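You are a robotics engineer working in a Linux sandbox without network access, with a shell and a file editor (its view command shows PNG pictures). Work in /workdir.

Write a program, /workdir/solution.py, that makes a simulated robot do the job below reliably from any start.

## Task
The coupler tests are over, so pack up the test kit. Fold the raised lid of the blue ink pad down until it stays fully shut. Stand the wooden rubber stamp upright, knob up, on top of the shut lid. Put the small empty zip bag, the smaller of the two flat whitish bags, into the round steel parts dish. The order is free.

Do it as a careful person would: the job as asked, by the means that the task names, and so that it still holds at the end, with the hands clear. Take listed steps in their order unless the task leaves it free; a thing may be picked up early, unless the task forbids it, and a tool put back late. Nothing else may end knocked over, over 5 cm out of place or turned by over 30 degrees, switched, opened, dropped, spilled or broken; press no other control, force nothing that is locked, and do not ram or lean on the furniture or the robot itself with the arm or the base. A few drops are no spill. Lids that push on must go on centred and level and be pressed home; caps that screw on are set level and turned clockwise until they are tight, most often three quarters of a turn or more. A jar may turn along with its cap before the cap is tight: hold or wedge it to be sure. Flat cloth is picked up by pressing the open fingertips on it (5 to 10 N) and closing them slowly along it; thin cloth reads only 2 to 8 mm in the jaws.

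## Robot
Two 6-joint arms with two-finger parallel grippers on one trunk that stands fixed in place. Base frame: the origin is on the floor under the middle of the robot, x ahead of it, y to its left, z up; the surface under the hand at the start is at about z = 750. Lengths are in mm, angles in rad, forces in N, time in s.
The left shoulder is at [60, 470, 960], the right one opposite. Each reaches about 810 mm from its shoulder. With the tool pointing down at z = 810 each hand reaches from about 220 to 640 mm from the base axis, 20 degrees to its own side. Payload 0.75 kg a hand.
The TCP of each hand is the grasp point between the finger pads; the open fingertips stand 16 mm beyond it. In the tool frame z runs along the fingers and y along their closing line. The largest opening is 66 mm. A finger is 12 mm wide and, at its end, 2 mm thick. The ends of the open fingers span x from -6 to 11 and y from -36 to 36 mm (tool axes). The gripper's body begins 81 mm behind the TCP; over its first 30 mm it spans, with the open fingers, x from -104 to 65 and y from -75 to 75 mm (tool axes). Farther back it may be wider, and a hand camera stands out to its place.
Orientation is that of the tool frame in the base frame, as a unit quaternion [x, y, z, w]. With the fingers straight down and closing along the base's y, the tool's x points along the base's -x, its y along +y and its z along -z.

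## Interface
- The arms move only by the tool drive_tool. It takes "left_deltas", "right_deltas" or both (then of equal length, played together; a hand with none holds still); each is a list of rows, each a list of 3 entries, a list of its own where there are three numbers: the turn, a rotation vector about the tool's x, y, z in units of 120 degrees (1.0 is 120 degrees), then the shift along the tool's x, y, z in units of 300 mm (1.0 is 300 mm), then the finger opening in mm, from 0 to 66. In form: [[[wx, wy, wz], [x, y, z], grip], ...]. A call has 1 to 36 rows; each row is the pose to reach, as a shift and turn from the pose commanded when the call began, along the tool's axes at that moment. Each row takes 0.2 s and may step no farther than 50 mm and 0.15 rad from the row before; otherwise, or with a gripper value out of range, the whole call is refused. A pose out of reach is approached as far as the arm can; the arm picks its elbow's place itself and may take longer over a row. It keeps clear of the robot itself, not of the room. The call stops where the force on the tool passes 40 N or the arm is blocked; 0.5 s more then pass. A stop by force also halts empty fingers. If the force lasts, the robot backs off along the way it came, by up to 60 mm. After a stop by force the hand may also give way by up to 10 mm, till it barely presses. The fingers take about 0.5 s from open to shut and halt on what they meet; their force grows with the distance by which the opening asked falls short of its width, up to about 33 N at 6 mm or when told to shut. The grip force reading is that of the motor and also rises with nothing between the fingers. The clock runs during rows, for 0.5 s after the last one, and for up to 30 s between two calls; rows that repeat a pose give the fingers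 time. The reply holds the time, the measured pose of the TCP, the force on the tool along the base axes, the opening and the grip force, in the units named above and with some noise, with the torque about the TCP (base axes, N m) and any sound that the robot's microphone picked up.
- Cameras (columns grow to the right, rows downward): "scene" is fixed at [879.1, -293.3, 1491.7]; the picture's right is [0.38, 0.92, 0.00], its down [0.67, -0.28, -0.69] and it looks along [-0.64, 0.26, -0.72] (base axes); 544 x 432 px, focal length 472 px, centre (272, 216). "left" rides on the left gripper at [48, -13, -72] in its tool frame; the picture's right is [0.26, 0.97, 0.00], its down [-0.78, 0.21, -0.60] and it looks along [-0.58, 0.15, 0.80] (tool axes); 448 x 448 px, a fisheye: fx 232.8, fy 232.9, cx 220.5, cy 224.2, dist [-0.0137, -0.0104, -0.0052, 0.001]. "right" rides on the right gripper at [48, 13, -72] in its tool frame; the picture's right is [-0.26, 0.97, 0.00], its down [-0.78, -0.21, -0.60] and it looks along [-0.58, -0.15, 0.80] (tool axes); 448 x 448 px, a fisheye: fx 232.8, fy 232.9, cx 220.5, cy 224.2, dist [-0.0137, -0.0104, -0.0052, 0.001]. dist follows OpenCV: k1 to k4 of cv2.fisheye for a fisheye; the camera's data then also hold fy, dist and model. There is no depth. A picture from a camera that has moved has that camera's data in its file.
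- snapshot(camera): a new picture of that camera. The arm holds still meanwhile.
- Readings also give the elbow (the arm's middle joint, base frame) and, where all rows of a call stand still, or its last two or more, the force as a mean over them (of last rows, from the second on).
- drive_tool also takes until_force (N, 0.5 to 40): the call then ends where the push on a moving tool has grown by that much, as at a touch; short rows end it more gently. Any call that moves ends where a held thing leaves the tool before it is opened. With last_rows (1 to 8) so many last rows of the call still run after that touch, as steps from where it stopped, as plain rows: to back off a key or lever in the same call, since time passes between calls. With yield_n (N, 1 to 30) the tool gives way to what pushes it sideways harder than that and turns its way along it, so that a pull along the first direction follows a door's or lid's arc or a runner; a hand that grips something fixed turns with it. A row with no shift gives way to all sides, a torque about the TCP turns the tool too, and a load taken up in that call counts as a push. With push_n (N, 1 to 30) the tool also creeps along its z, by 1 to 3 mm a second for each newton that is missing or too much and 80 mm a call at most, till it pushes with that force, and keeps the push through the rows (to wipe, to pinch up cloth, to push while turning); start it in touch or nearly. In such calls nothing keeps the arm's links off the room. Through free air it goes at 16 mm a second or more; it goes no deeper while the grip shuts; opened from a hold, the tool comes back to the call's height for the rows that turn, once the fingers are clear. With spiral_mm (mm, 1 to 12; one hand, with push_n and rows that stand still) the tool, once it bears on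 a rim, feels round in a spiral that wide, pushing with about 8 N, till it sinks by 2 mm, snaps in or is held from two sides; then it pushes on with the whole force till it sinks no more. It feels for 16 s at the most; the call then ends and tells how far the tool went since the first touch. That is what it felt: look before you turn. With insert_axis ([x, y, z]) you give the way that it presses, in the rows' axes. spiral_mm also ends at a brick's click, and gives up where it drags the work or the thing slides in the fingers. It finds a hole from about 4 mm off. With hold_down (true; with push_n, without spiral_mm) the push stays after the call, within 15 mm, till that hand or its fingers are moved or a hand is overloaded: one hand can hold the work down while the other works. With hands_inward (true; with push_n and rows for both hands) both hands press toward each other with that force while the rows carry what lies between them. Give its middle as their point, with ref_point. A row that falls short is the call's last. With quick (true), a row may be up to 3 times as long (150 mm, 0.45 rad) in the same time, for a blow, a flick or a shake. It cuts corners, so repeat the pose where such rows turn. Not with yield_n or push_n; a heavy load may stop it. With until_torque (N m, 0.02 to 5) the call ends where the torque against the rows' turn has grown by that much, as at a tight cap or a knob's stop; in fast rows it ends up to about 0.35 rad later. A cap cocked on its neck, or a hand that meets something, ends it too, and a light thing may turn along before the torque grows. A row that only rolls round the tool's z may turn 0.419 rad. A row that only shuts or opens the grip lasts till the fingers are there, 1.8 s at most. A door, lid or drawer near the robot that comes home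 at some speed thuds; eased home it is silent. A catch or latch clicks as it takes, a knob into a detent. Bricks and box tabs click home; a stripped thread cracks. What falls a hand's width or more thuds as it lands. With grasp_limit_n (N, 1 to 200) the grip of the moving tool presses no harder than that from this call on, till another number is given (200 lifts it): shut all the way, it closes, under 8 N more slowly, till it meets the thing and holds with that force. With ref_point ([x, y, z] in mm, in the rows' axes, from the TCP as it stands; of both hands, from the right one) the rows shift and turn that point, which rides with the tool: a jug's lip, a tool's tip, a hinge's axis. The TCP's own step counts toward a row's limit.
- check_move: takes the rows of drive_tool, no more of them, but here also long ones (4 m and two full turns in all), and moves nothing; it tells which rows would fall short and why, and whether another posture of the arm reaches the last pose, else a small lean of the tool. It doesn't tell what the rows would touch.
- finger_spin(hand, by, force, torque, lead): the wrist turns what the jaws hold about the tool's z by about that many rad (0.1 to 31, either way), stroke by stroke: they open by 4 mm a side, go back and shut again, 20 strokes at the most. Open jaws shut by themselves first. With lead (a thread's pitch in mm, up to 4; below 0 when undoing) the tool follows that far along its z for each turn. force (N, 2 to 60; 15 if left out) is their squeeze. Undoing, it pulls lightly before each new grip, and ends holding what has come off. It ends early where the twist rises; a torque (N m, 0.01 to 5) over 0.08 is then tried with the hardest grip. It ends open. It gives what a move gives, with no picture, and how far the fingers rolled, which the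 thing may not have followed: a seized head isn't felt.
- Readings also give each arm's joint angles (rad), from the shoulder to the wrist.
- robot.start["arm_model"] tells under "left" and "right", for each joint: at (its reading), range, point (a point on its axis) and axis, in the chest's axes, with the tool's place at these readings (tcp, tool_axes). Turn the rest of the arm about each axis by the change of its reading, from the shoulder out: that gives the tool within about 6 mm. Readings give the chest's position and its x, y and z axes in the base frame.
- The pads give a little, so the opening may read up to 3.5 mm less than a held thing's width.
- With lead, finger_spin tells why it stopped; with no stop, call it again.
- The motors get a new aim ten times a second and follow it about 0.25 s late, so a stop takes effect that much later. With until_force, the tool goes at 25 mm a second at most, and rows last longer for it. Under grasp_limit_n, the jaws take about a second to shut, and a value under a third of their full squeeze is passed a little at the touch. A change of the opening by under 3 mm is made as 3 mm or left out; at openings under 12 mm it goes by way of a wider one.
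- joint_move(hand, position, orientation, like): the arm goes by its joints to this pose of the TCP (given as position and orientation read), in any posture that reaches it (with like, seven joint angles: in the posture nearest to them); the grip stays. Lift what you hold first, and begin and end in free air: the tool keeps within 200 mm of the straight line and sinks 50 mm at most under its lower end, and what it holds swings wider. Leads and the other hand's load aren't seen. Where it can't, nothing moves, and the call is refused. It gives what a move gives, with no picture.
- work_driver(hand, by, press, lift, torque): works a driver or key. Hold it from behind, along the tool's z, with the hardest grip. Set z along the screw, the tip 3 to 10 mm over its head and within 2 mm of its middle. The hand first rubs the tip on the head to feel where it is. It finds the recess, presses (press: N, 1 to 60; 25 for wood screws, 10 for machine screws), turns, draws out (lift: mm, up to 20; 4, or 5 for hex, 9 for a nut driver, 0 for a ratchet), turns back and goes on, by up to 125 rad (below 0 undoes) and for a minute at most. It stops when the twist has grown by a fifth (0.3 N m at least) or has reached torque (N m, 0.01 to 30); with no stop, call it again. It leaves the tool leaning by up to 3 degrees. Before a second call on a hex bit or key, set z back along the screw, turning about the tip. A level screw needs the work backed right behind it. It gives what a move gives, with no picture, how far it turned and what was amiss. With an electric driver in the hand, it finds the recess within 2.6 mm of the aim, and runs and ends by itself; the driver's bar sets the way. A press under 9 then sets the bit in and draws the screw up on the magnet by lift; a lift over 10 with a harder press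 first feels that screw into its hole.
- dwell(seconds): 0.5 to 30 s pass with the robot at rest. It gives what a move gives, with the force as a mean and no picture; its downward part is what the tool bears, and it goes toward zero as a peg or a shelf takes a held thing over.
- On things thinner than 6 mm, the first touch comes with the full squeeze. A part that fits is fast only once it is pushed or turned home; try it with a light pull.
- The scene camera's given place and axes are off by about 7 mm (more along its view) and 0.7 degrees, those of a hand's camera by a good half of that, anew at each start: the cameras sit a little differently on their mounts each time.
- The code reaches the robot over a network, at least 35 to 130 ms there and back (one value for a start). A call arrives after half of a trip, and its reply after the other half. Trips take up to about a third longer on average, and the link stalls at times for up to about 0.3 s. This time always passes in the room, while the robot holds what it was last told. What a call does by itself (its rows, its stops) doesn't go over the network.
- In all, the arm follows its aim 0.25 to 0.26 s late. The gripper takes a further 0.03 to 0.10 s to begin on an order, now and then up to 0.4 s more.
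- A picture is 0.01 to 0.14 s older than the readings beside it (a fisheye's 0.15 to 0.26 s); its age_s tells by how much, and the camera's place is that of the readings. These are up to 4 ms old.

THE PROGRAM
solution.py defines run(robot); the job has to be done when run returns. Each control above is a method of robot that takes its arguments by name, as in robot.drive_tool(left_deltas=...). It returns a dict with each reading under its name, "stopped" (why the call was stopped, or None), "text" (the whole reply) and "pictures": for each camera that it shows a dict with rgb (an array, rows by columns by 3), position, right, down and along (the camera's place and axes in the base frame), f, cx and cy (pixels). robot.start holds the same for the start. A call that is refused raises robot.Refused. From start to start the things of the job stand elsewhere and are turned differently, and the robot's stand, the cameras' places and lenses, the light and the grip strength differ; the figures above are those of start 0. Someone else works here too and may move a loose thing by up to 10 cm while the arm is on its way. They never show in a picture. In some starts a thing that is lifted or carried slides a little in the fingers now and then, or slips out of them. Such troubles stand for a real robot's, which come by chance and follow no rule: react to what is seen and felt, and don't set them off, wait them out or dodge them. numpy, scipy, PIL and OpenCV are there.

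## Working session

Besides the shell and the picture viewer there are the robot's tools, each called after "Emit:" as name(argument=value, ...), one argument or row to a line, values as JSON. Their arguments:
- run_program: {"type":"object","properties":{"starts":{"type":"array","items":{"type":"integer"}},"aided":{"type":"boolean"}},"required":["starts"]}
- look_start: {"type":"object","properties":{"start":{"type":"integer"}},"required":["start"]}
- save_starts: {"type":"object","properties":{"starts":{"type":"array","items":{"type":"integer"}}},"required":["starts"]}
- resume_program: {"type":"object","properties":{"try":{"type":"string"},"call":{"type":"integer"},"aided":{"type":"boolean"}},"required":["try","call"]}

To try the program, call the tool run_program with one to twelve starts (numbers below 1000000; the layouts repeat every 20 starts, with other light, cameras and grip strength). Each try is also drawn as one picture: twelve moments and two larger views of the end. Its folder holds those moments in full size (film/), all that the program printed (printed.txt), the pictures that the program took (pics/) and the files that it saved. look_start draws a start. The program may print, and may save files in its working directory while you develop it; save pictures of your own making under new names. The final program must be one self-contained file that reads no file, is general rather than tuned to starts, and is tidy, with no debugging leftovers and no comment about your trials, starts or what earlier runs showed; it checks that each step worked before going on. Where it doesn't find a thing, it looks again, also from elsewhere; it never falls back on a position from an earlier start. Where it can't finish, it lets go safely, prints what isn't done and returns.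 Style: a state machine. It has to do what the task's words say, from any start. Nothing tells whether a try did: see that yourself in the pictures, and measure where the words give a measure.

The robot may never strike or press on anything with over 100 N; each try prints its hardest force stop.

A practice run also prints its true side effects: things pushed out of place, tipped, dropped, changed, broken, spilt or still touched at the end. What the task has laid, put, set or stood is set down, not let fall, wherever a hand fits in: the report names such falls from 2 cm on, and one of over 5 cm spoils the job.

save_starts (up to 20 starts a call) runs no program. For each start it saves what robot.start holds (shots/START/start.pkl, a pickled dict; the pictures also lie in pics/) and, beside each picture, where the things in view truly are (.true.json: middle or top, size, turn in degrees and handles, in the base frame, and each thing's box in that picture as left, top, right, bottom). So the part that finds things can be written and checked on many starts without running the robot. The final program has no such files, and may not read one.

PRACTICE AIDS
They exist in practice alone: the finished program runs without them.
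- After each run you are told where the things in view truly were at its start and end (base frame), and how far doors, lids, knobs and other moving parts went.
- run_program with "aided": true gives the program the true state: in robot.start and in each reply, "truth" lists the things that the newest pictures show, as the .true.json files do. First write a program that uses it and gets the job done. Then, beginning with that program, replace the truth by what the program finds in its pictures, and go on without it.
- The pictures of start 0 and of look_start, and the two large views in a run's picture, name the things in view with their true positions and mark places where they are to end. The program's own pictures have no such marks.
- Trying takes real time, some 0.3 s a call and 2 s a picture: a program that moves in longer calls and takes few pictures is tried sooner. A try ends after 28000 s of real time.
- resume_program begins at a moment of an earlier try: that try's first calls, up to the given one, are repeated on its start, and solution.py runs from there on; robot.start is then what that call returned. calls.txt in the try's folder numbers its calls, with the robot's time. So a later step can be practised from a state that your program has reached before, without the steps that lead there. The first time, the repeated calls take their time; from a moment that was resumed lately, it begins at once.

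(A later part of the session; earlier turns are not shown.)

```bash
cd /workdir; cat > summ.py <<'E'
import json,pickle,sys
import numpy as np
for s in range(20):
    d=pickle.load(open(f'shots/{s}/start.pkl','rb'))
    T={}
    for c in ('scene','left','right'):
        for t in json.load(open(f'shots/{s}/pics/000_{c}.true.json'))['things']:
            T.setdefault(t['name'],t)
    print('==',s,'L',d['left_position'],'R',d['right_position'],'chest',d['chest position'],'cam',d['pictures']['scene']['position'],d['pictures']['scene']['along'],d['pictures']['scene']['f'])
    for n in ('ink pad','ink pad lid','rubber stamp','zip bag','steel parts dish','dish'):
        t=T.get(n)
        if t is None: print('  no',n); continue
        print('  ',{k:v for k,v in t.items() if k not in('box','own_corners','moves','shut_open')})
    print('   others:',[(n,t.get('centre')) for n,t in T.items() if n not in ('ink pad','ink pad lid','rubber stamp','zip bag','steel parts dish','dish')]) if s<3 else None
E
python3 summ.py
python3 -c "
import cv2,numpy as np
for k in range(0,20,4):
    ims=[cv2.imread(f'shots/{s}/pics/000_scene.png') for s in range(k,k+4)]
    m=np.vstack([np.hstack(ims[:2]),np.hstack(ims[2:])])
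    cv2.imwrite(f'/tmp/m{k}.png',cv2.resize(m,None,fx=1.4,fy=1.4,interpolation=cv2.INTER_CUBIC))
"
```

```text
== 0 L [349.2, 230.5, 1059.3] R [283.1, -60.9, 1052.4] chest [-0.0, 0.0, 960.0] cam [ 879.1 -293.3 1491.7] [-0.6383  0.2646 -0.7228] 472.4
   {'name': 'ink pad', 'centre': [281.0, 193.0, 757.0], 'size': [110.0, 70.0, 14.0], 'yaw': -82.0, 'tilt': 0, 'foot_top_z': [750.0, 764.0]}
   {'name': 'ink pad lid', 'centre': [336.0, 201.0, 790.0], 'handles': [[345.0, 202.0, 823.0]], 'axis': [-0.14, 0.99, 0.0], 'pivot': [317.0, 198.0, 759.0], 'now': 110.5}
   {'name': 'rubber stamp', 'centre': [278.0, -85.0, 788.0], 'size': [60.0, 28.0, 76.0], 'yaw': -59.0, 'tilt': 0, 'foot_top_z': [750.0, 826.0]}
   {'name': 'zip bag', 'centre': [613.0, -102.0, 754.0], 'corners': [[639.0, -124.0, 754.0], [632.0, -73.0, 753.0], [586.0, -79.0, 753.0], [594.0, -131.0, 754.0]], 'top_z': 754.0, 'lies_open': 1.0}
   {'name': 'steel parts dish', 'centre': [267.0, -262.0, 771.0], 'size': [150.0, 146.0, 42.0], 'yaw': -137.0, 'tilt': 0, 'foot_top_z': [750.0, 792.0]}
   {'name': 'dish', 'top': [267.0, -262.0, 764.0], 'size': [94.0, 94.0], 'yaw': -137.0}
   others: [('tweezers', [503.0, 234.0, 757.0]), ('tweezers leg', [505.0, 239.0, 757.0]), ('black height gauge', [529.0, -39.0, 763.0]), ('scratched height gauge', [545.0, 19.0, 759.0]), ('studded height gauge', [566.0, -16.0, 759.0]), ('cross screwdriver', [620.0, 410.0, 765.0]), ('grey height gauge', [586.0, 26.0, 760.0]), ('desk lamp head', [766.0, 179.0, 1170.0]), ('blister pack', [643.0, 119.0, 756.0])]
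== 1 L [282.0, 68.9, 1057.0] R [443.3, -276.5, 995.8] chest [-0.1, -0.0, 960.0] cam [ 985.4 -389.  1464.3] [-0.7028  0.2223 -0.6758] 496.2
   {'name': 'ink pad', 'centre': [286.0, 10.0, 757.0], 'size': [110.0, 70.0, 14.0], 'yaw': -176.0, 'tilt': 0, 'foot_top_z': [750.0, 764.0]}
   {'name': 'ink pad lid', 'centre': [290.0, -45.0, 790.0], 'handles': [[290.0, -55.0, 823.0]], 'axis': [1.0, 0.06, 0.0], 'pivot': [288.0, -26.0, 759.0], 'now': 110.5}
   {'name': 'rubber stamp', 'centre': [382.0, -148.0, 788.0], 'size': [60.0, 28.0, 76.0], 'yaw': 171.0, 'tilt': 0, 'foot_top_z': [750.0, 826.0]}
   {'name': 'zip bag', 'centre': [663.0, -152.0, 754.0], 'corners': [[689.0, -174.0, 754.0], [682.0, -123.0, 753.0], [636.0, -129.0, 753.0], [644.0, -181.0, 754.0]], 'top_z': 754.0, 'lies_open': 1.0}
   {'name': 'steel parts dish', 'centre': [401.0, -377.0, 771.0], 'size': [150.0, 146.0, 42.0], 'yaw': 56.0, 'tilt': 0, 'foot_top_z': [750.0, 792.0]}
   {'name': 'dish', 'top': [401.0, -377.0, 764.0], 'size': [94.0, 94.0], 'yaw': 56.0}
   others: [('sprue offcut', [415.0, -377.0, 765.0]), ('leaflet bag', [630.0, -320.0, 753.0]), ('black height gauge', [579.0, -89.0, 763.0]), ('studded height gauge', [616.0, -66.0, 759.0]), ('scratched height gauge', [595.0, -31.0, 759.0]), ('model shunter', [560.0, -585.0, 794.0]), ('keyboard back arrow key', [769.0, -299.0, 773.0]), ('keyboard down arrow key', [767.0, -318.0, 773.0]), ('keyboard forward arrow key', [765.0, -337.0, 773.0])]
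== 2 L [377.9, 250.4, 979.3] R [273.7, -95.4, 1069.7] chest [0.1, -0.0, 960.0] cam [ 531.1 -692.3 1301.2] [-0.3023  0.7864 -0.5387] 530.2
   {'name': 'ink pad', 'centre': [258.0, 169.0, 757.0], 'size': [110.0, 70.0, 14.0], 'yaw': -112.0, 'tilt': 0, 'foot_top_z': [750.0, 764.0]}
   {'name': 'ink pad lid', 'centre': [309.0, 148.0, 790.0], 'handles': [[318.0, 144.0, 823.0]], 'axis': [0.38, 0.93, 0.0], 'pivot': [291.0, 155.0, 759.0], 'now': 110.5}
   {'name': 'rubber stamp', 'centre': [304.0, -24.0, 788.0], 'size': [60.0, 28.0, 76.0], 'yaw': 71.0, 'tilt': 0, 'foot_top_z': [750.0, 826.0]}
   {'name': 'zip bag', 'centre': [613.0, -102.0, 754.0], 'corners': [[639.0, -124.0, 754.0], [632.0, -72.0, 753.0], [586.0, -79.0, 753.0], [594.0, -131.0, 754.0]], 'top_z': 754.0, 'lies_open': 1.0}
   {'name': 'steel parts dish', 'centre': [322.0, -215.0, 771.0], 'size': [150.0, 146.0, 42.0], 'yaw': -120.0, 'tilt': 0, 'foot_top_z': [750.0, 792.0]}
   {'name': 'dish', 'top': [322.0, -215.0, 764.0], 'size': [94.0, 94.0], 'yaw': -120.0}
   others: [('tweezers', [503.0, 234.0, 757.0]), ('tweezers leg', [505.0, 239.0, 757.0]), ('sprue offcut', [308.0, -216.0, 765.0]), ('scratched height gauge', [545.0, 19.0, 759.0]), ('cross screwdriver', [620.0, 410.0, 765.0]), ('blister pack', [643.0, 119.0, 756.0]), ('grey height gauge', [586.0, 26.0, 760.0]), ('pencil', [660.0, 375.0, 754.0]), ('black height gauge', [529.0, -38.0, 763.0]), ('studded height gauge', [566.0, -16.0, 759.0])]
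== 3 L [274.5, 92.9, 1061.7] R [359.6, -213.8, 1065.9] chest [-0.0, 0.1, 960.1] cam [ 704.2 -660.6 1529.4] [-0.4373  0.528  -0.728 ] 532.7
   {'name': 'ink pad', 'centre': [341.0, 54.0, 757.0], 'size': [110.0, 70.0, 14.0], 'yaw': -6.0, 'tilt': 0, 'foot_top_z': [750.0, 764.0]}
   {'name': 'ink pad lid', 'centre': [347.0, 109.0, 790.0], 'handles': [[348.0, 118.0, 823.0]], 'axis': [-0.99, 0.11, 0.0], 'pivot': [345.0, 90.0, 759.0], 'now': 110.5}
   {'name': 'rubber stamp', 'centre': [379.0, -139.0, 788.0], 'size': [60.0, 28.0, 76.0], 'yaw': 62.0, 'tilt': 0, 'foot_top_z': [750.0, 826.0]}
   {'name': 'zip bag', 'centre': [663.0, -152.0, 754.0], 'corners': [[689.0, -174.0, 754.0], [682.0, -123.0, 753.0], [636.0, -129.0, 753.0], [644.0, -181.0, 754.0]], 'top_z': 754.0, 'lies_open': 1.0}
   {'name': 'steel parts dish', 'centre': [313.0, -397.0, 771.0], 'size': [150.0, 146.0, 42.0], 'yaw': -51.0, 'tilt': 0, 'foot_top_z': [750.0, 792.0]}
   {'name': 'dish', 'top': [313.0, -397.0, 764.0], 'size': [94.0, 94.0], 'yaw': -51.0}
== 4 L [385.4, 162.0, 980.2] R [316.9, -158.8, 1030.1] chest [0.1, -0.0, 959.9] cam [1020.6 -440.9 1787.4] [-0.5545  0.276  -0.7851] 593.5
   {'name': 'ink pad', 'centre': [410.0, 98.0, 757.0], 'size': [110.0, 70.0, 14.0], 'yaw': -114.0, 'tilt': 0, 'foot_top_z': [750.0, 764.0]}
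   {'name': 'ink pad lid', 'centre': [460.0, 75.0, 790.0], 'handles': [[469.0, 72.0, 823.0]], 'axis': [0.41, 0.91, 0.0], 'pivot': [443.0, 83.0, 759.0], 'now': 110.5}
   {'name': 'rubber stamp', 'centre': [301.0, -40.0, 788.0], 'size': [60.0, 28.0, 76.0], 'yaw': 118.0, 'tilt': 0, 'foot_top_z': [750.0, 826.0]}
   {'name': 'zip bag', 'centre': [663.0, -152.0, 754.0], 'corners': [[689.0, -174.0, 754.0], [682.0, -122.0, 753.0], [636.0, -129.0, 753.0], [644.0, -181.0, 754.0]], 'top_z': 754.0, 'lies_open': 1.0}
   {'name': 'steel parts dish', 'centre': [401.0, -304.0, 771.0], 'size': [150.0, 146.0, 42.0], 'yaw': 5.0, 'tilt': 0, 'foot_top_z': [750.0, 792.0]}
   {'name': 'dish', 'top': [401.0, -304.0, 764.0], 'size': [94.0, 94.0], 'yaw': 5.0}
== 5 L [334.5, 116.4, 1023.0] R [355.1, -221.3, 1052.5] chest [-0.1, 0.1, 960.1] cam [-102.2  450.5 1349.4] [ 0.4454 -0.6938 -0.5659] 546.1
   {'name': 'ink pad', 'centre': [277.0, 73.0, 757.0], 'size': [110.0, 70.0, 14.0], 'yaw': -171.0, 'tilt': 0, 'foot_top_z': [750.0, 764.0]}
   {'name': 'ink pad lid', 'centre': [286.0, 18.0, 790.0], 'handles': [[287.0, 9.0, 823.0]], 'axis': [0.99, 0.16, 0.0], 'pivot': [283.0, 37.0, 759.0], 'now': 110.5}
   {'name': 'rubber stamp', 'centre': [332.0, -5.0, 788.0], 'size': [60.0, 28.0, 76.0], 'yaw': 164.0, 'tilt': 0, 'foot_top_z': [750.0, 826.0]}
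   {'name': 'zip bag', 'centre': [663.0, -152.0, 754.0], 'corners': [[689.0, -174.0, 754.0], [682.0, -123.0, 753.0], [636.0, -129.0, 753.0], [644.0, -181.0, 754.0]], 'top_z': 754.0, 'lies_open': 1.0}
   {'name': 'steel parts dish', 'centre': [336.0, -299.0, 771.0], 'size': [150.0, 146.0, 42.0], 'yaw': 138.0, 'tilt': 0, 'foot_top_z': [750.0, 792.0]}
   {'name': 'dish', 'top': [336.0, -299.0, 764.0], 'size': [94.0, 94.0], 'yaw': 138.0}
== 6 L [285.8, 48.8, 1069.5] R [392.5, -216.5, 976.5] chest [-0.0, -0.1, 959.9] cam [ 452.   482.1 1483.6] [-0.2326 -0.6841 -0.6913] 526.7
   {'name': 'ink pad', 'centre': [356.0, 66.0, 757.0], 'size': [110.0, 70.0, 14.0], 'yaw': 66.0, 'tilt': 0, 'foot_top_z': [750.0, 764.0]}
   {'name': 'ink pad lid', 'centre': [306.0, 89.0, 790.0], 'handles': [[297.0, 93.0, 823.0]], 'axis': [-0.41, -0.91, 0.0], 'pivot': [323.0, 81.0, 759.0], 'now': 110.5}
   {'name': 'rubber stamp', 'centre': [395.0, -157.0, 788.0], 'size': [60.0, 28.0, 76.0], 'yaw': -90.0, 'tilt': 0, 'foot_top_z': [750.0, 826.0]}
   {'name': 'zip bag', 'centre': [613.0, -152.0, 754.0], 'corners': [[639.0, -174.0, 754.0], [632.0, -122.0, 753.0], [586.0, -129.0, 753.0], [594.0, -181.0, 754.0]], 'top_z': 754.0, 'lies_open': 1.0}
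   {'name': 'steel parts dish', 'centre': [290.0, -342.0, 771.0], 'size': [150.0, 146.0, 42.0], 'yaw': 128.0, 'tilt': 0, 'foot_top_z': [750.0, 792.0]}
   {'name': 'dish', 'top': [290.0, -342.0, 764.0], 'size': [94.0, 94.0], 'yaw': 128.0}
== 7 L [332.5, 122.9, 1048.3] R [332.5, -121.2, 991.5] chest [0.1, 0.1, 960.0] cam [ 858.3 -414.8 1357.2] [-0.6741  0.3871 -0.6291] 492.2
   {'name': 'ink pad', 'centre': [336.0, 136.0, 757.0], 'size': [110.0, 70.0, 14.0], 'yaw': -146.0, 'tilt': 0, 'foot_top_z': [750.0, 764.0]}
   {'name': 'ink pad lid', 'centre': [367.0, 90.0, 790.0], 'handles': [[372.0, 82.0, 823.0]], 'axis': [0.83, 0.55, 0.0], 'pivot': [356.0, 106.0, 759.0], 'now': 110.5}
   {'name': 'rubber stamp', 'centre': [267.0, -60.0, 788.0], 'size': [60.0, 28.0, 76.0], 'yaw': -166.0, 'tilt': 0, 'foot_top_z': [750.0, 826.0]}
   {'name': 'zip bag', 'centre': [613.0, -102.0, 754.0], 'corners': [[639.0, -124.0, 754.0], [632.0, -72.0, 753.0], [586.0, -79.0, 753.0], [594.0, -131.0, 754.0]], 'top_z': 754.0, 'lies_open': 1.0}
   {'name': 'steel parts dish', 'centre': [322.0, -231.0, 771.0], 'size': [150.0, 146.0, 42.0], 'yaw': -111.0, 'tilt': 0, 'foot_top_z': [750.0, 792.0]}
   {'name': 'dish', 'top': [322.0, -231.0, 764.0], 'size': [94.0, 94.0], 'yaw': -111.0}
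== 8 L [323.3, 143.4, 1025.7] R [390.5, -148.6, 962.6] chest [-0.1, -0.0, 960.0] cam [-196.3  410.5 1481.8] [ 0.4824 -0.57   -0.6651] 507.4
   {'name': 'ink pad', 'centre': [295.0, 181.0, 757.0], 'size': [110.0, 70.0, 14.0], 'yaw': 42.0, 'tilt': 0, 'foot_top_z': [750.0, 764.0]}
   {'name': 'ink pad lid', 'centre': [258.0, 222.0, 790.0], 'handles': [[252.0, 229.0, 823.0]], 'axis': [-0.75, -0.66, 0.0], 'pivot': [271.0, 208.0, 759.0], 'now': 110.5}
   {'name': 'rubber stamp', 'centre': [309.0, -108.0, 788.0], 'size': [60.0, 28.0, 76.0], 'yaw': -66.0, 'tilt': 0, 'foot_top_z': [750.0, 826.0]}
   {'name': 'zip bag', 'centre': [613.0, -152.0, 754.0], 'corners': [[639.0, -174.0, 754.0], [632.0, -122.0, 753.0], [586.0, -129.0, 753.0], [594.0, -181.0, 754.0]], 'top_z': 754.0, 'lies_open': 1.0}
   {'name': 'steel parts dish', 'centre': [299.0, -399.0, 771.0], 'size': [150.0, 146.0, 42.0], 'yaw': 73.0, 'tilt': 0, 'foot_top_z': [750.0, 792.0]}
   {'name': 'dish', 'top': [299.0, -399.0, 764.0], 'size': [94.0, 94.0], 'yaw': 73.0}
== 9 L [289.8, 15.6, 1035.0] R [319.4, -391.8, 986.1] chest [-0.1, -0.0, 959.9] cam [ 743.  -644.5 1357.1] [-0.5102  0.6116 -0.6046] 546.6
   {'name': 'ink pad', 'centre': [247.0, -112.0, 757.0], 'size': [110.0, 70.0, 14.0], 'yaw': -170.0, 'tilt': 0, 'foot_top_z': [750.0, 764.0]}
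   {'name': 'ink pad lid', 'centre': [257.0, -166.0, 790.0], 'handles': [[258.0, -176.0, 823.0]], 'axis': [0.99, 0.17, 0.0], 'pivot': [253.0, -147.0, 759.0], 'now': 110.5}
   {'name': 'rubber stamp', 'centre': [334.0, -5.0, 788.0], 'size': [60.0, 28.0, 76.0], 'yaw': -75.0, 'tilt': 0, 'foot_top_z': [750.0, 826.0]}
   {'name': 'zip bag', 'centre': [613.0, -202.0, 754.0], 'corners': [[639.0, -224.0, 754.0], [632.0, -172.0, 753.0], [586.0, -179.0, 753.0], [594.0, -231.0, 754.0]], 'top_z': 754.0, 'lies_open': 1.0}
   {'name': 'steel parts dish', 'centre': [271.0, -295.0, 771.0], 'size': [150.0, 146.0, 42.0], 'yaw': -87.0, 'tilt': 0, 'foot_top_z': [750.0, 792.0]}
   {'name': 'dish', 'top': [271.0, -295.0, 764.0], 'size': [94.0, 94.0], 'yaw': -87.0}
== 10 L [329.8, 129.4, 1004.0] R [363.6, -207.5, 1012.4] chest [0.1, 0.1, 959.9] cam [ 865.1 -836.5 1721. ] [-0.4974  0.5326 -0.6847] 593.5
   {'name': 'ink pad', 'centre': [350.0, 109.0, 757.0], 'size': [110.0, 70.0, 14.0], 'yaw': -141.0, 'tilt': 0, 'foot_top_z': [750.0, 764.0]}
   {'name': 'ink pad lid', 'centre': [385.0, 66.0, 790.0], 'handles': [[391.0, 59.0, 823.0]], 'axis': [0.78, 0.63, 0.0], 'pivot': [373.0, 81.0, 759.0], 'now': 110.5}
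   {'name': 'rubber stamp', 'centre': [403.0, -176.0, 788.0], 'size': [60.0, 28.0, 76.0], 'yaw': 167.0, 'tilt': 0, 'foot_top_z': [750.0, 826.0]}
   {'name': 'zip bag', 'centre': [613.0, -202.0, 754.0], 'corners': [[639.0, -224.0, 754.0], [632.0, -173.0, 753.0], [586.0, -179.0, 753.0], [594.0, -231.0, 754.0]], 'top_z': 754.0, 'lies_open': 1.0}
   {'name': 'steel parts dish', 'centre': [299.0, -397.0, 771.0], 'size': [150.0, 146.0, 42.0], 'yaw': 24.0, 'tilt': 0, 'foot_top_z': [750.0, 792.0]}
   {'name': 'dish', 'top': [299.0, -397.0, 764.0], 'size': [94.0, 94.0], 'yaw': 24.0}
== 11 L [338.6, 103.4, 1021.4] R [412.2, -272.5, 1035.4] chest [-0.0, 0.1, 960.0] cam [ 950.3 -710.3 1379.5] [-0.662   0.5097 -0.5495] 550.2
   {'name': 'ink pad', 'centre': [344.0, 93.0, 757.0], 'size': [110.0, 70.0, 14.0], 'yaw': 6.0, 'tilt': 0, 'foot_top_z': [750.0, 764.0]}
   {'name': 'ink pad lid', 'centre': [338.0, 148.0, 790.0], 'handles': [[338.0, 157.0, 823.0]], 'axis': [-0.99, -0.1, 0.0], 'pivot': [340.0, 129.0, 759.0], 'now': 110.5}
   {'name': 'rubber stamp', 'centre': [327.0, -197.0, 788.0], 'size': [60.0, 28.0, 76.0], 'yaw': -109.0, 'tilt': 0, 'foot_top_z': [750.0, 826.0]}
   {'name': 'zip bag', 'centre': [663.0, -252.0, 754.0], 'corners': [[689.0, -274.0, 754.0], [682.0, -223.0, 753.0], [636.0, -229.0, 753.0], [644.0, -281.0, 754.0]], 'top_z': 754.0, 'lies_open': 1.0}
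   {'name': 'steel parts dish', 'centre': [345.0, -467.0, 771.0], 'size': [150.0, 146.0, 42.0], 'yaw': 136.0, 'tilt': 0, 'foot_top_z': [750.0, 792.0]}
   {'name': 'dish', 'top': [345.0, -467.0, 764.0], 'size': [94.0, 94.0], 'yaw': 136.0}
== 12 L [276.4, 88.6, 1069.3] R [322.7, -146.1, 1058.3] chest [-0.0, 0.1, 960.0] cam [ 928.8 -169.2 1441.6] [-0.7078  0.0695 -0.703 ] 472.4
   {'name': 'ink pad', 'centre': [269.0, 56.0, 757.0], 'size': [110.0, 70.0, 14.0], 'yaw': -78.0, 'tilt': 0, 'foot_top_z': [750.0, 764.0]}
   {'name': 'ink pad lid', 'centre': [323.0, 67.0, 790.0], 'handles': [[332.0, 69.0, 823.0]], 'axis': [-0.2, 0.98, 0.0], 'pivot': [304.0, 63.0, 759.0], 'now': 110.5}
   {'name': 'rubber stamp', 'centre': [399.0, -16.0, 788.0], 'size': [60.0, 28.0, 76.0], 'yaw': 45.0, 'tilt': 0, 'foot_top_z': [750.0, 826.0]}
   {'name': 'zip bag', 'centre': [613.0, -102.0, 754.0], 'corners': [[639.0, -124.0, 754.0], [632.0, -73.0, 753.0], [586.0, -79.0, 753.0], [594.0, -131.0, 754.0]], 'top_z': 754.0, 'lies_open': 1.0}
   {'name': 'steel parts dish', 'centre': [340.0, -270.0, 771.0], 'size': [150.0, 146.0, 42.0], 'yaw': -156.0, 'tilt': 0, 'foot_top_z': [750.0, 792.0]}
   {'name': 'dish', 'top': [340.0, -270.0, 764.0], 'size': [94.0, 94.0], 'yaw': -156.0}
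== 13 L [332.0, 124.0, 1049.5] R [319.8, -151.9, 1028.9] chest [0.1, -0.2, 960.1] cam [ 830.6  -86.3 1594.2] [-0.5385  0.0284 -0.8421] 441.1
   {'name': 'ink pad', 'centre': [294.0, 109.0, 757.0], 'size': [110.0, 70.0, 14.0], 'yaw': -27.0, 'tilt': 0, 'foot_top_z': [750.0, 764.0]}
   {'name': 'ink pad lid', 'centre': [319.0, 158.0, 790.0], 'handles': [[324.0, 166.0, 823.0]], 'axis': [-0.89, 0.46, 0.0], 'pivot': [310.0, 141.0, 759.0], 'now': 110.5}
   {'name': 'rubber stamp', 'centre': [397.0, -80.0, 788.0], 'size': [60.0, 28.0, 76.0], 'yaw': 149.0, 'tilt': 0, 'foot_top_z': [750.0, 826.0]}
   {'name': 'zip bag', 'centre': [663.0, -152.0, 754.0], 'corners': [[689.0, -174.0, 754.0], [682.0, -123.0, 753.0], [636.0, -129.0, 753.0], [644.0, -181.0, 754.0]], 'top_z': 754.0, 'lies_open': 1.0}
   {'name': 'steel parts dish', 'centre': [369.0, -242.0, 771.0], 'size': [150.0, 146.0, 42.0], 'yaw': -117.0, 'tilt': 0, 'foot_top_z': [750.0, 792.0]}
   {'name': 'dish', 'top': [369.0, -242.0, 764.0], 'size': [94.0, 94.0], 'yaw': -117.0}
== 14 L [378.8, 178.0, 967.1] R [385.0, -162.7, 971.6] chest [-0.0, 0.1, 959.7] cam [ -27.7  336.9 1519.4] [ 0.3618 -0.5157 -0.7766] 593.5
   {'name': 'ink pad', 'centre': [289.0, 73.0, 757.0], 'size': [110.0, 70.0, 14.0], 'yaw': 160.0, 'tilt': 0, 'foot_top_z': [750.0, 764.0]}
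   {'name': 'ink pad lid', 'centre': [270.0, 21.0, 790.0], 'handles': [[267.0, 12.0, 823.0]], 'axis': [0.94, -0.34, 0.0], 'pivot': [277.0, 39.0, 759.0], 'now': 110.5}
   {'name': 'rubber stamp', 'centre': [377.0, -58.0, 788.0], 'size': [60.0, 28.0, 76.0], 'yaw': -30.0, 'tilt': 0, 'foot_top_z': [750.0, 826.0]}
   {'name': 'zip bag', 'centre': [613.0, -102.0, 754.0], 'corners': [[639.0, -124.0, 754.0], [632.0, -73.0, 753.0], [586.0, -79.0, 753.0], [594.0, -131.0, 754.0]], 'top_z': 754.0, 'lies_open': 1.0}
   {'name': 'steel parts dish', 'centre': [285.0, -202.0, 771.0], 'size': [150.0, 146.0, 42.0], 'yaw': 58.0, 'tilt': 0, 'foot_top_z': [750.0, 792.0]}
   {'name': 'dish', 'top': [285.0, -202.0, 764.0], 'size': [94.0, 94.0], 'yaw': 58.0}
== 15 L [343.6, 86.1, 1039.9] R [321.6, -148.1, 1025.6] chest [-0.1, 0.1, 960.0] cam [ 765.6 -512.4 1417.3] [-0.5995  0.449  -0.6626] 513.9
   {'name': 'ink pad', 'centre': [273.0, 84.0, 757.0], 'size': [110.0, 70.0, 14.0], 'yaw': 177.0, 'tilt': 0, 'foot_top_z': [750.0, 764.0]}
   {'name': 'ink pad lid', 'centre': [270.0, 29.0, 790.0], 'handles': [[270.0, 19.0, 823.0]], 'axis': [1.0, -0.05, 0.0], 'pivot': [271.0, 48.0, 759.0], 'now': 110.5}
   {'name': 'rubber stamp', 'centre': [262.0, -6.0, 788.0], 'size': [60.0, 28.0, 76.0], 'yaw': 88.0, 'tilt': 0, 'foot_top_z': [750.0, 826.0]}
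   {'name': 'zip bag', 'centre': [563.0, -152.0, 754.0], 'corners': [[589.0, -174.0, 754.0], [582.0, -122.0, 753.0], [536.0, -129.0, 753.0], [544.0, -181.0, 754.0]], 'top_z': 754.0, 'lies_open': 1.0}
   {'name': 'steel parts dish', 'centre': [272.0, -278.0, 771.0], 'size': [150.0, 146.0, 42.0], 'yaw': -167.0, 'tilt': 0, 'foot_top_z': [750.0, 792.0]}
   {'name': 'dish', 'top': [272.0, -278.0, 764.0], 'size': [94.0, 94.0], 'yaw': -167.0}
== 16 L [388.9, 152.9, 974.9] R [353.4, -223.5, 974.8] chest [0.2, -0.0, 960.1] cam [ 712.  -429.7 1570.7] [-0.4405  0.3808 -0.813 ] 464.7
   {'name': 'ink pad', 'centre': [360.0, 101.0, 757.0], 'size': [110.0, 70.0, 14.0], 'yaw': -158.0, 'tilt': 0, 'foot_top_z': [750.0, 764.0]}
   {'name': 'ink pad lid', 'centre': [381.0, 50.0, 790.0], 'handles': [[384.0, 41.0, 823.0]], 'axis': [0.93, 0.38, 0.0], 'pivot': [374.0, 68.0, 759.0], 'now': 110.5}
   {'name': 'rubber stamp', 'centre': [358.0, -90.0, 788.0], 'size': [60.0, 28.0, 76.0], 'yaw': -101.0, 'tilt': 0, 'foot_top_z': [750.0, 826.0]}
   {'name': 'zip bag', 'centre': [663.0, -152.0, 754.0], 'corners': [[689.0, -174.0, 754.0], [682.0, -123.0, 753.0], [636.0, -129.0, 753.0], [644.0, -181.0, 754.0]], 'top_z': 754.0, 'lies_open': 1.0}
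   {'name': 'steel parts dish', 'centre': [305.0, -301.0, 771.0], 'size': [150.0, 146.0, 42.0], 'yaw': -18.0, 'tilt': 0, 'foot_top_z': [750.0, 792.0]}
   {'name': 'dish', 'top': [305.0, -301.0, 764.0], 'size': [94.0, 94.0], 'yaw': -18.0}
== 17 L [342.9, 86.3, 993.3] R [440.2, -309.9, 1030.2] chest [-0.1, 0.0, 960.0] cam [ 790.1  152.4 1523. ] [-0.5561 -0.3094 -0.7714] 457.2
   {'name': 'ink pad', 'centre': [434.0, 52.0, 757.0], 'size': [110.0, 70.0, 14.0], 'yaw': 94.0, 'tilt': 0, 'foot_top_z': [750.0, 764.0]}
   {'name': 'ink pad lid', 'centre': [379.0, 48.0, 790.0], 'handles': [[370.0, 48.0, 823.0]], 'axis': [0.06, -1.0, 0.0], 'pivot': [398.0, 50.0, 759.0], 'now': 110.5}
   {'name': 'rubber stamp', 'centre': [433.0, -118.0, 788.0], 'size': [60.0, 28.0, 76.0], 'yaw': -68.0, 'tilt': 0, 'foot_top_z': [750.0, 826.0]}
   {'name': 'zip bag', 'centre': [663.0, -152.0, 754.0], 'corners': [[689.0, -174.0, 754.0], [682.0, -122.0, 753.0], [636.0, -129.0, 753.0], [644.0, -181.0, 754.0]], 'top_z': 754.0, 'lies_open': 1.0}
   {'name': 'steel parts dish', 'centre': [311.0, -325.0, 771.0], 'size': [150.0, 146.0, 42.0], 'yaw': -31.0, 'tilt': 0, 'foot_top_z': [750.0, 792.0]}
   {'name': 'dish', 'top': [311.0, -325.0, 764.0], 'size': [94.0, 94.0], 'yaw': -31.0}
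== 18 L [394.8, 136.2, 966.6] R [394.3, -139.4, 964.8] chest [-0.1, 0.1, 960.1] cam [ 925.3 -441.2 1395.2] [-0.7061  0.3586 -0.6106] 526.1
   {'name': 'ink pad', 'centre': [274.0, 111.0, 757.0], 'size': [110.0, 70.0, 14.0], 'yaw': -30.0, 'tilt': 0, 'foot_top_z': [750.0, 764.0]}
   {'name': 'ink pad lid', 'centre': [302.0, 159.0, 790.0], 'handles': [[307.0, 167.0, 823.0]], 'axis': [-0.86, 0.51, 0.0], 'pivot': [292.0, 142.0, 759.0], 'now': 110.5}
   {'name': 'rubber stamp', 'centre': [289.0, -55.0, 788.0], 'size': [60.0, 28.0, 76.0], 'yaw': -60.0, 'tilt': 0, 'foot_top_z': [750.0, 826.0]}
   {'name': 'zip bag', 'centre': [613.0, -102.0, 754.0], 'corners': [[639.0, -124.0, 754.0], [632.0, -73.0, 753.0], [586.0, -79.0, 753.0], [594.0, -131.0, 754.0]], 'top_z': 754.0, 'lies_open': 1.0}
   {'name': 'steel parts dish', 'centre': [283.0, -328.0, 771.0], 'size': [150.0, 146.0, 42.0], 'yaw': 16.0, 'tilt': 0, 'foot_top_z': [750.0, 792.0]}
   {'name': 'dish', 'top': [283.0, -328.0, 764.0], 'size': [94.0, 94.0], 'yaw': 16.0}
== 19 L [286.6, 45.8, 1051.0] R [427.9, -308.5, 984.0] chest [0.1, 0.0, 960.1] cam [-214.7 -457.9 1411.9] [ 0.6323  0.44   -0.6377] 585.1
   {'name': 'ink pad', 'centre': [407.0, 56.0, 757.0], 'size': [110.0, 70.0, 14.0], 'yaw': 139.0, 'tilt': 0, 'foot_top_z': [750.0, 764.0]}
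   {'name': 'ink pad lid', 'centre': [371.0, 14.0, 790.0], 'handles': [[365.0, 7.0, 823.0]], 'axis': [0.75, -0.66, 0.0], 'pivot': [383.0, 29.0, 759.0], 'now': 110.5}
   {'name': 'rubber stamp', 'centre': [329.0, -206.0, 788.0], 'size': [60.0, 28.0, 76.0], 'yaw': -61.0, 'tilt': 0, 'foot_top_z': [750.0, 826.0]}
   {'name': 'zip bag', 'centre': [663.0, -252.0, 754.0], 'corners': [[689.0, -274.0, 754.0], [682.0, -223.0, 753.0], [636.0, -229.0, 753.0], [644.0, -281.0, 754.0]], 'top_z': 754.0, 'lies_open': 1.0}
   {'name': 'steel parts dish', 'centre': [295.0, -406.0, 771.0], 'size': [150.0, 146.0, 42.0], 'yaw': 161.0, 'tilt': 0, 'foot_top_z': [750.0, 792.0]}
   {'name': 'dish', 'top': [295.0, -406.0, 764.0], 'size': [94.0, 94.0], 'yaw': 161.0}
```

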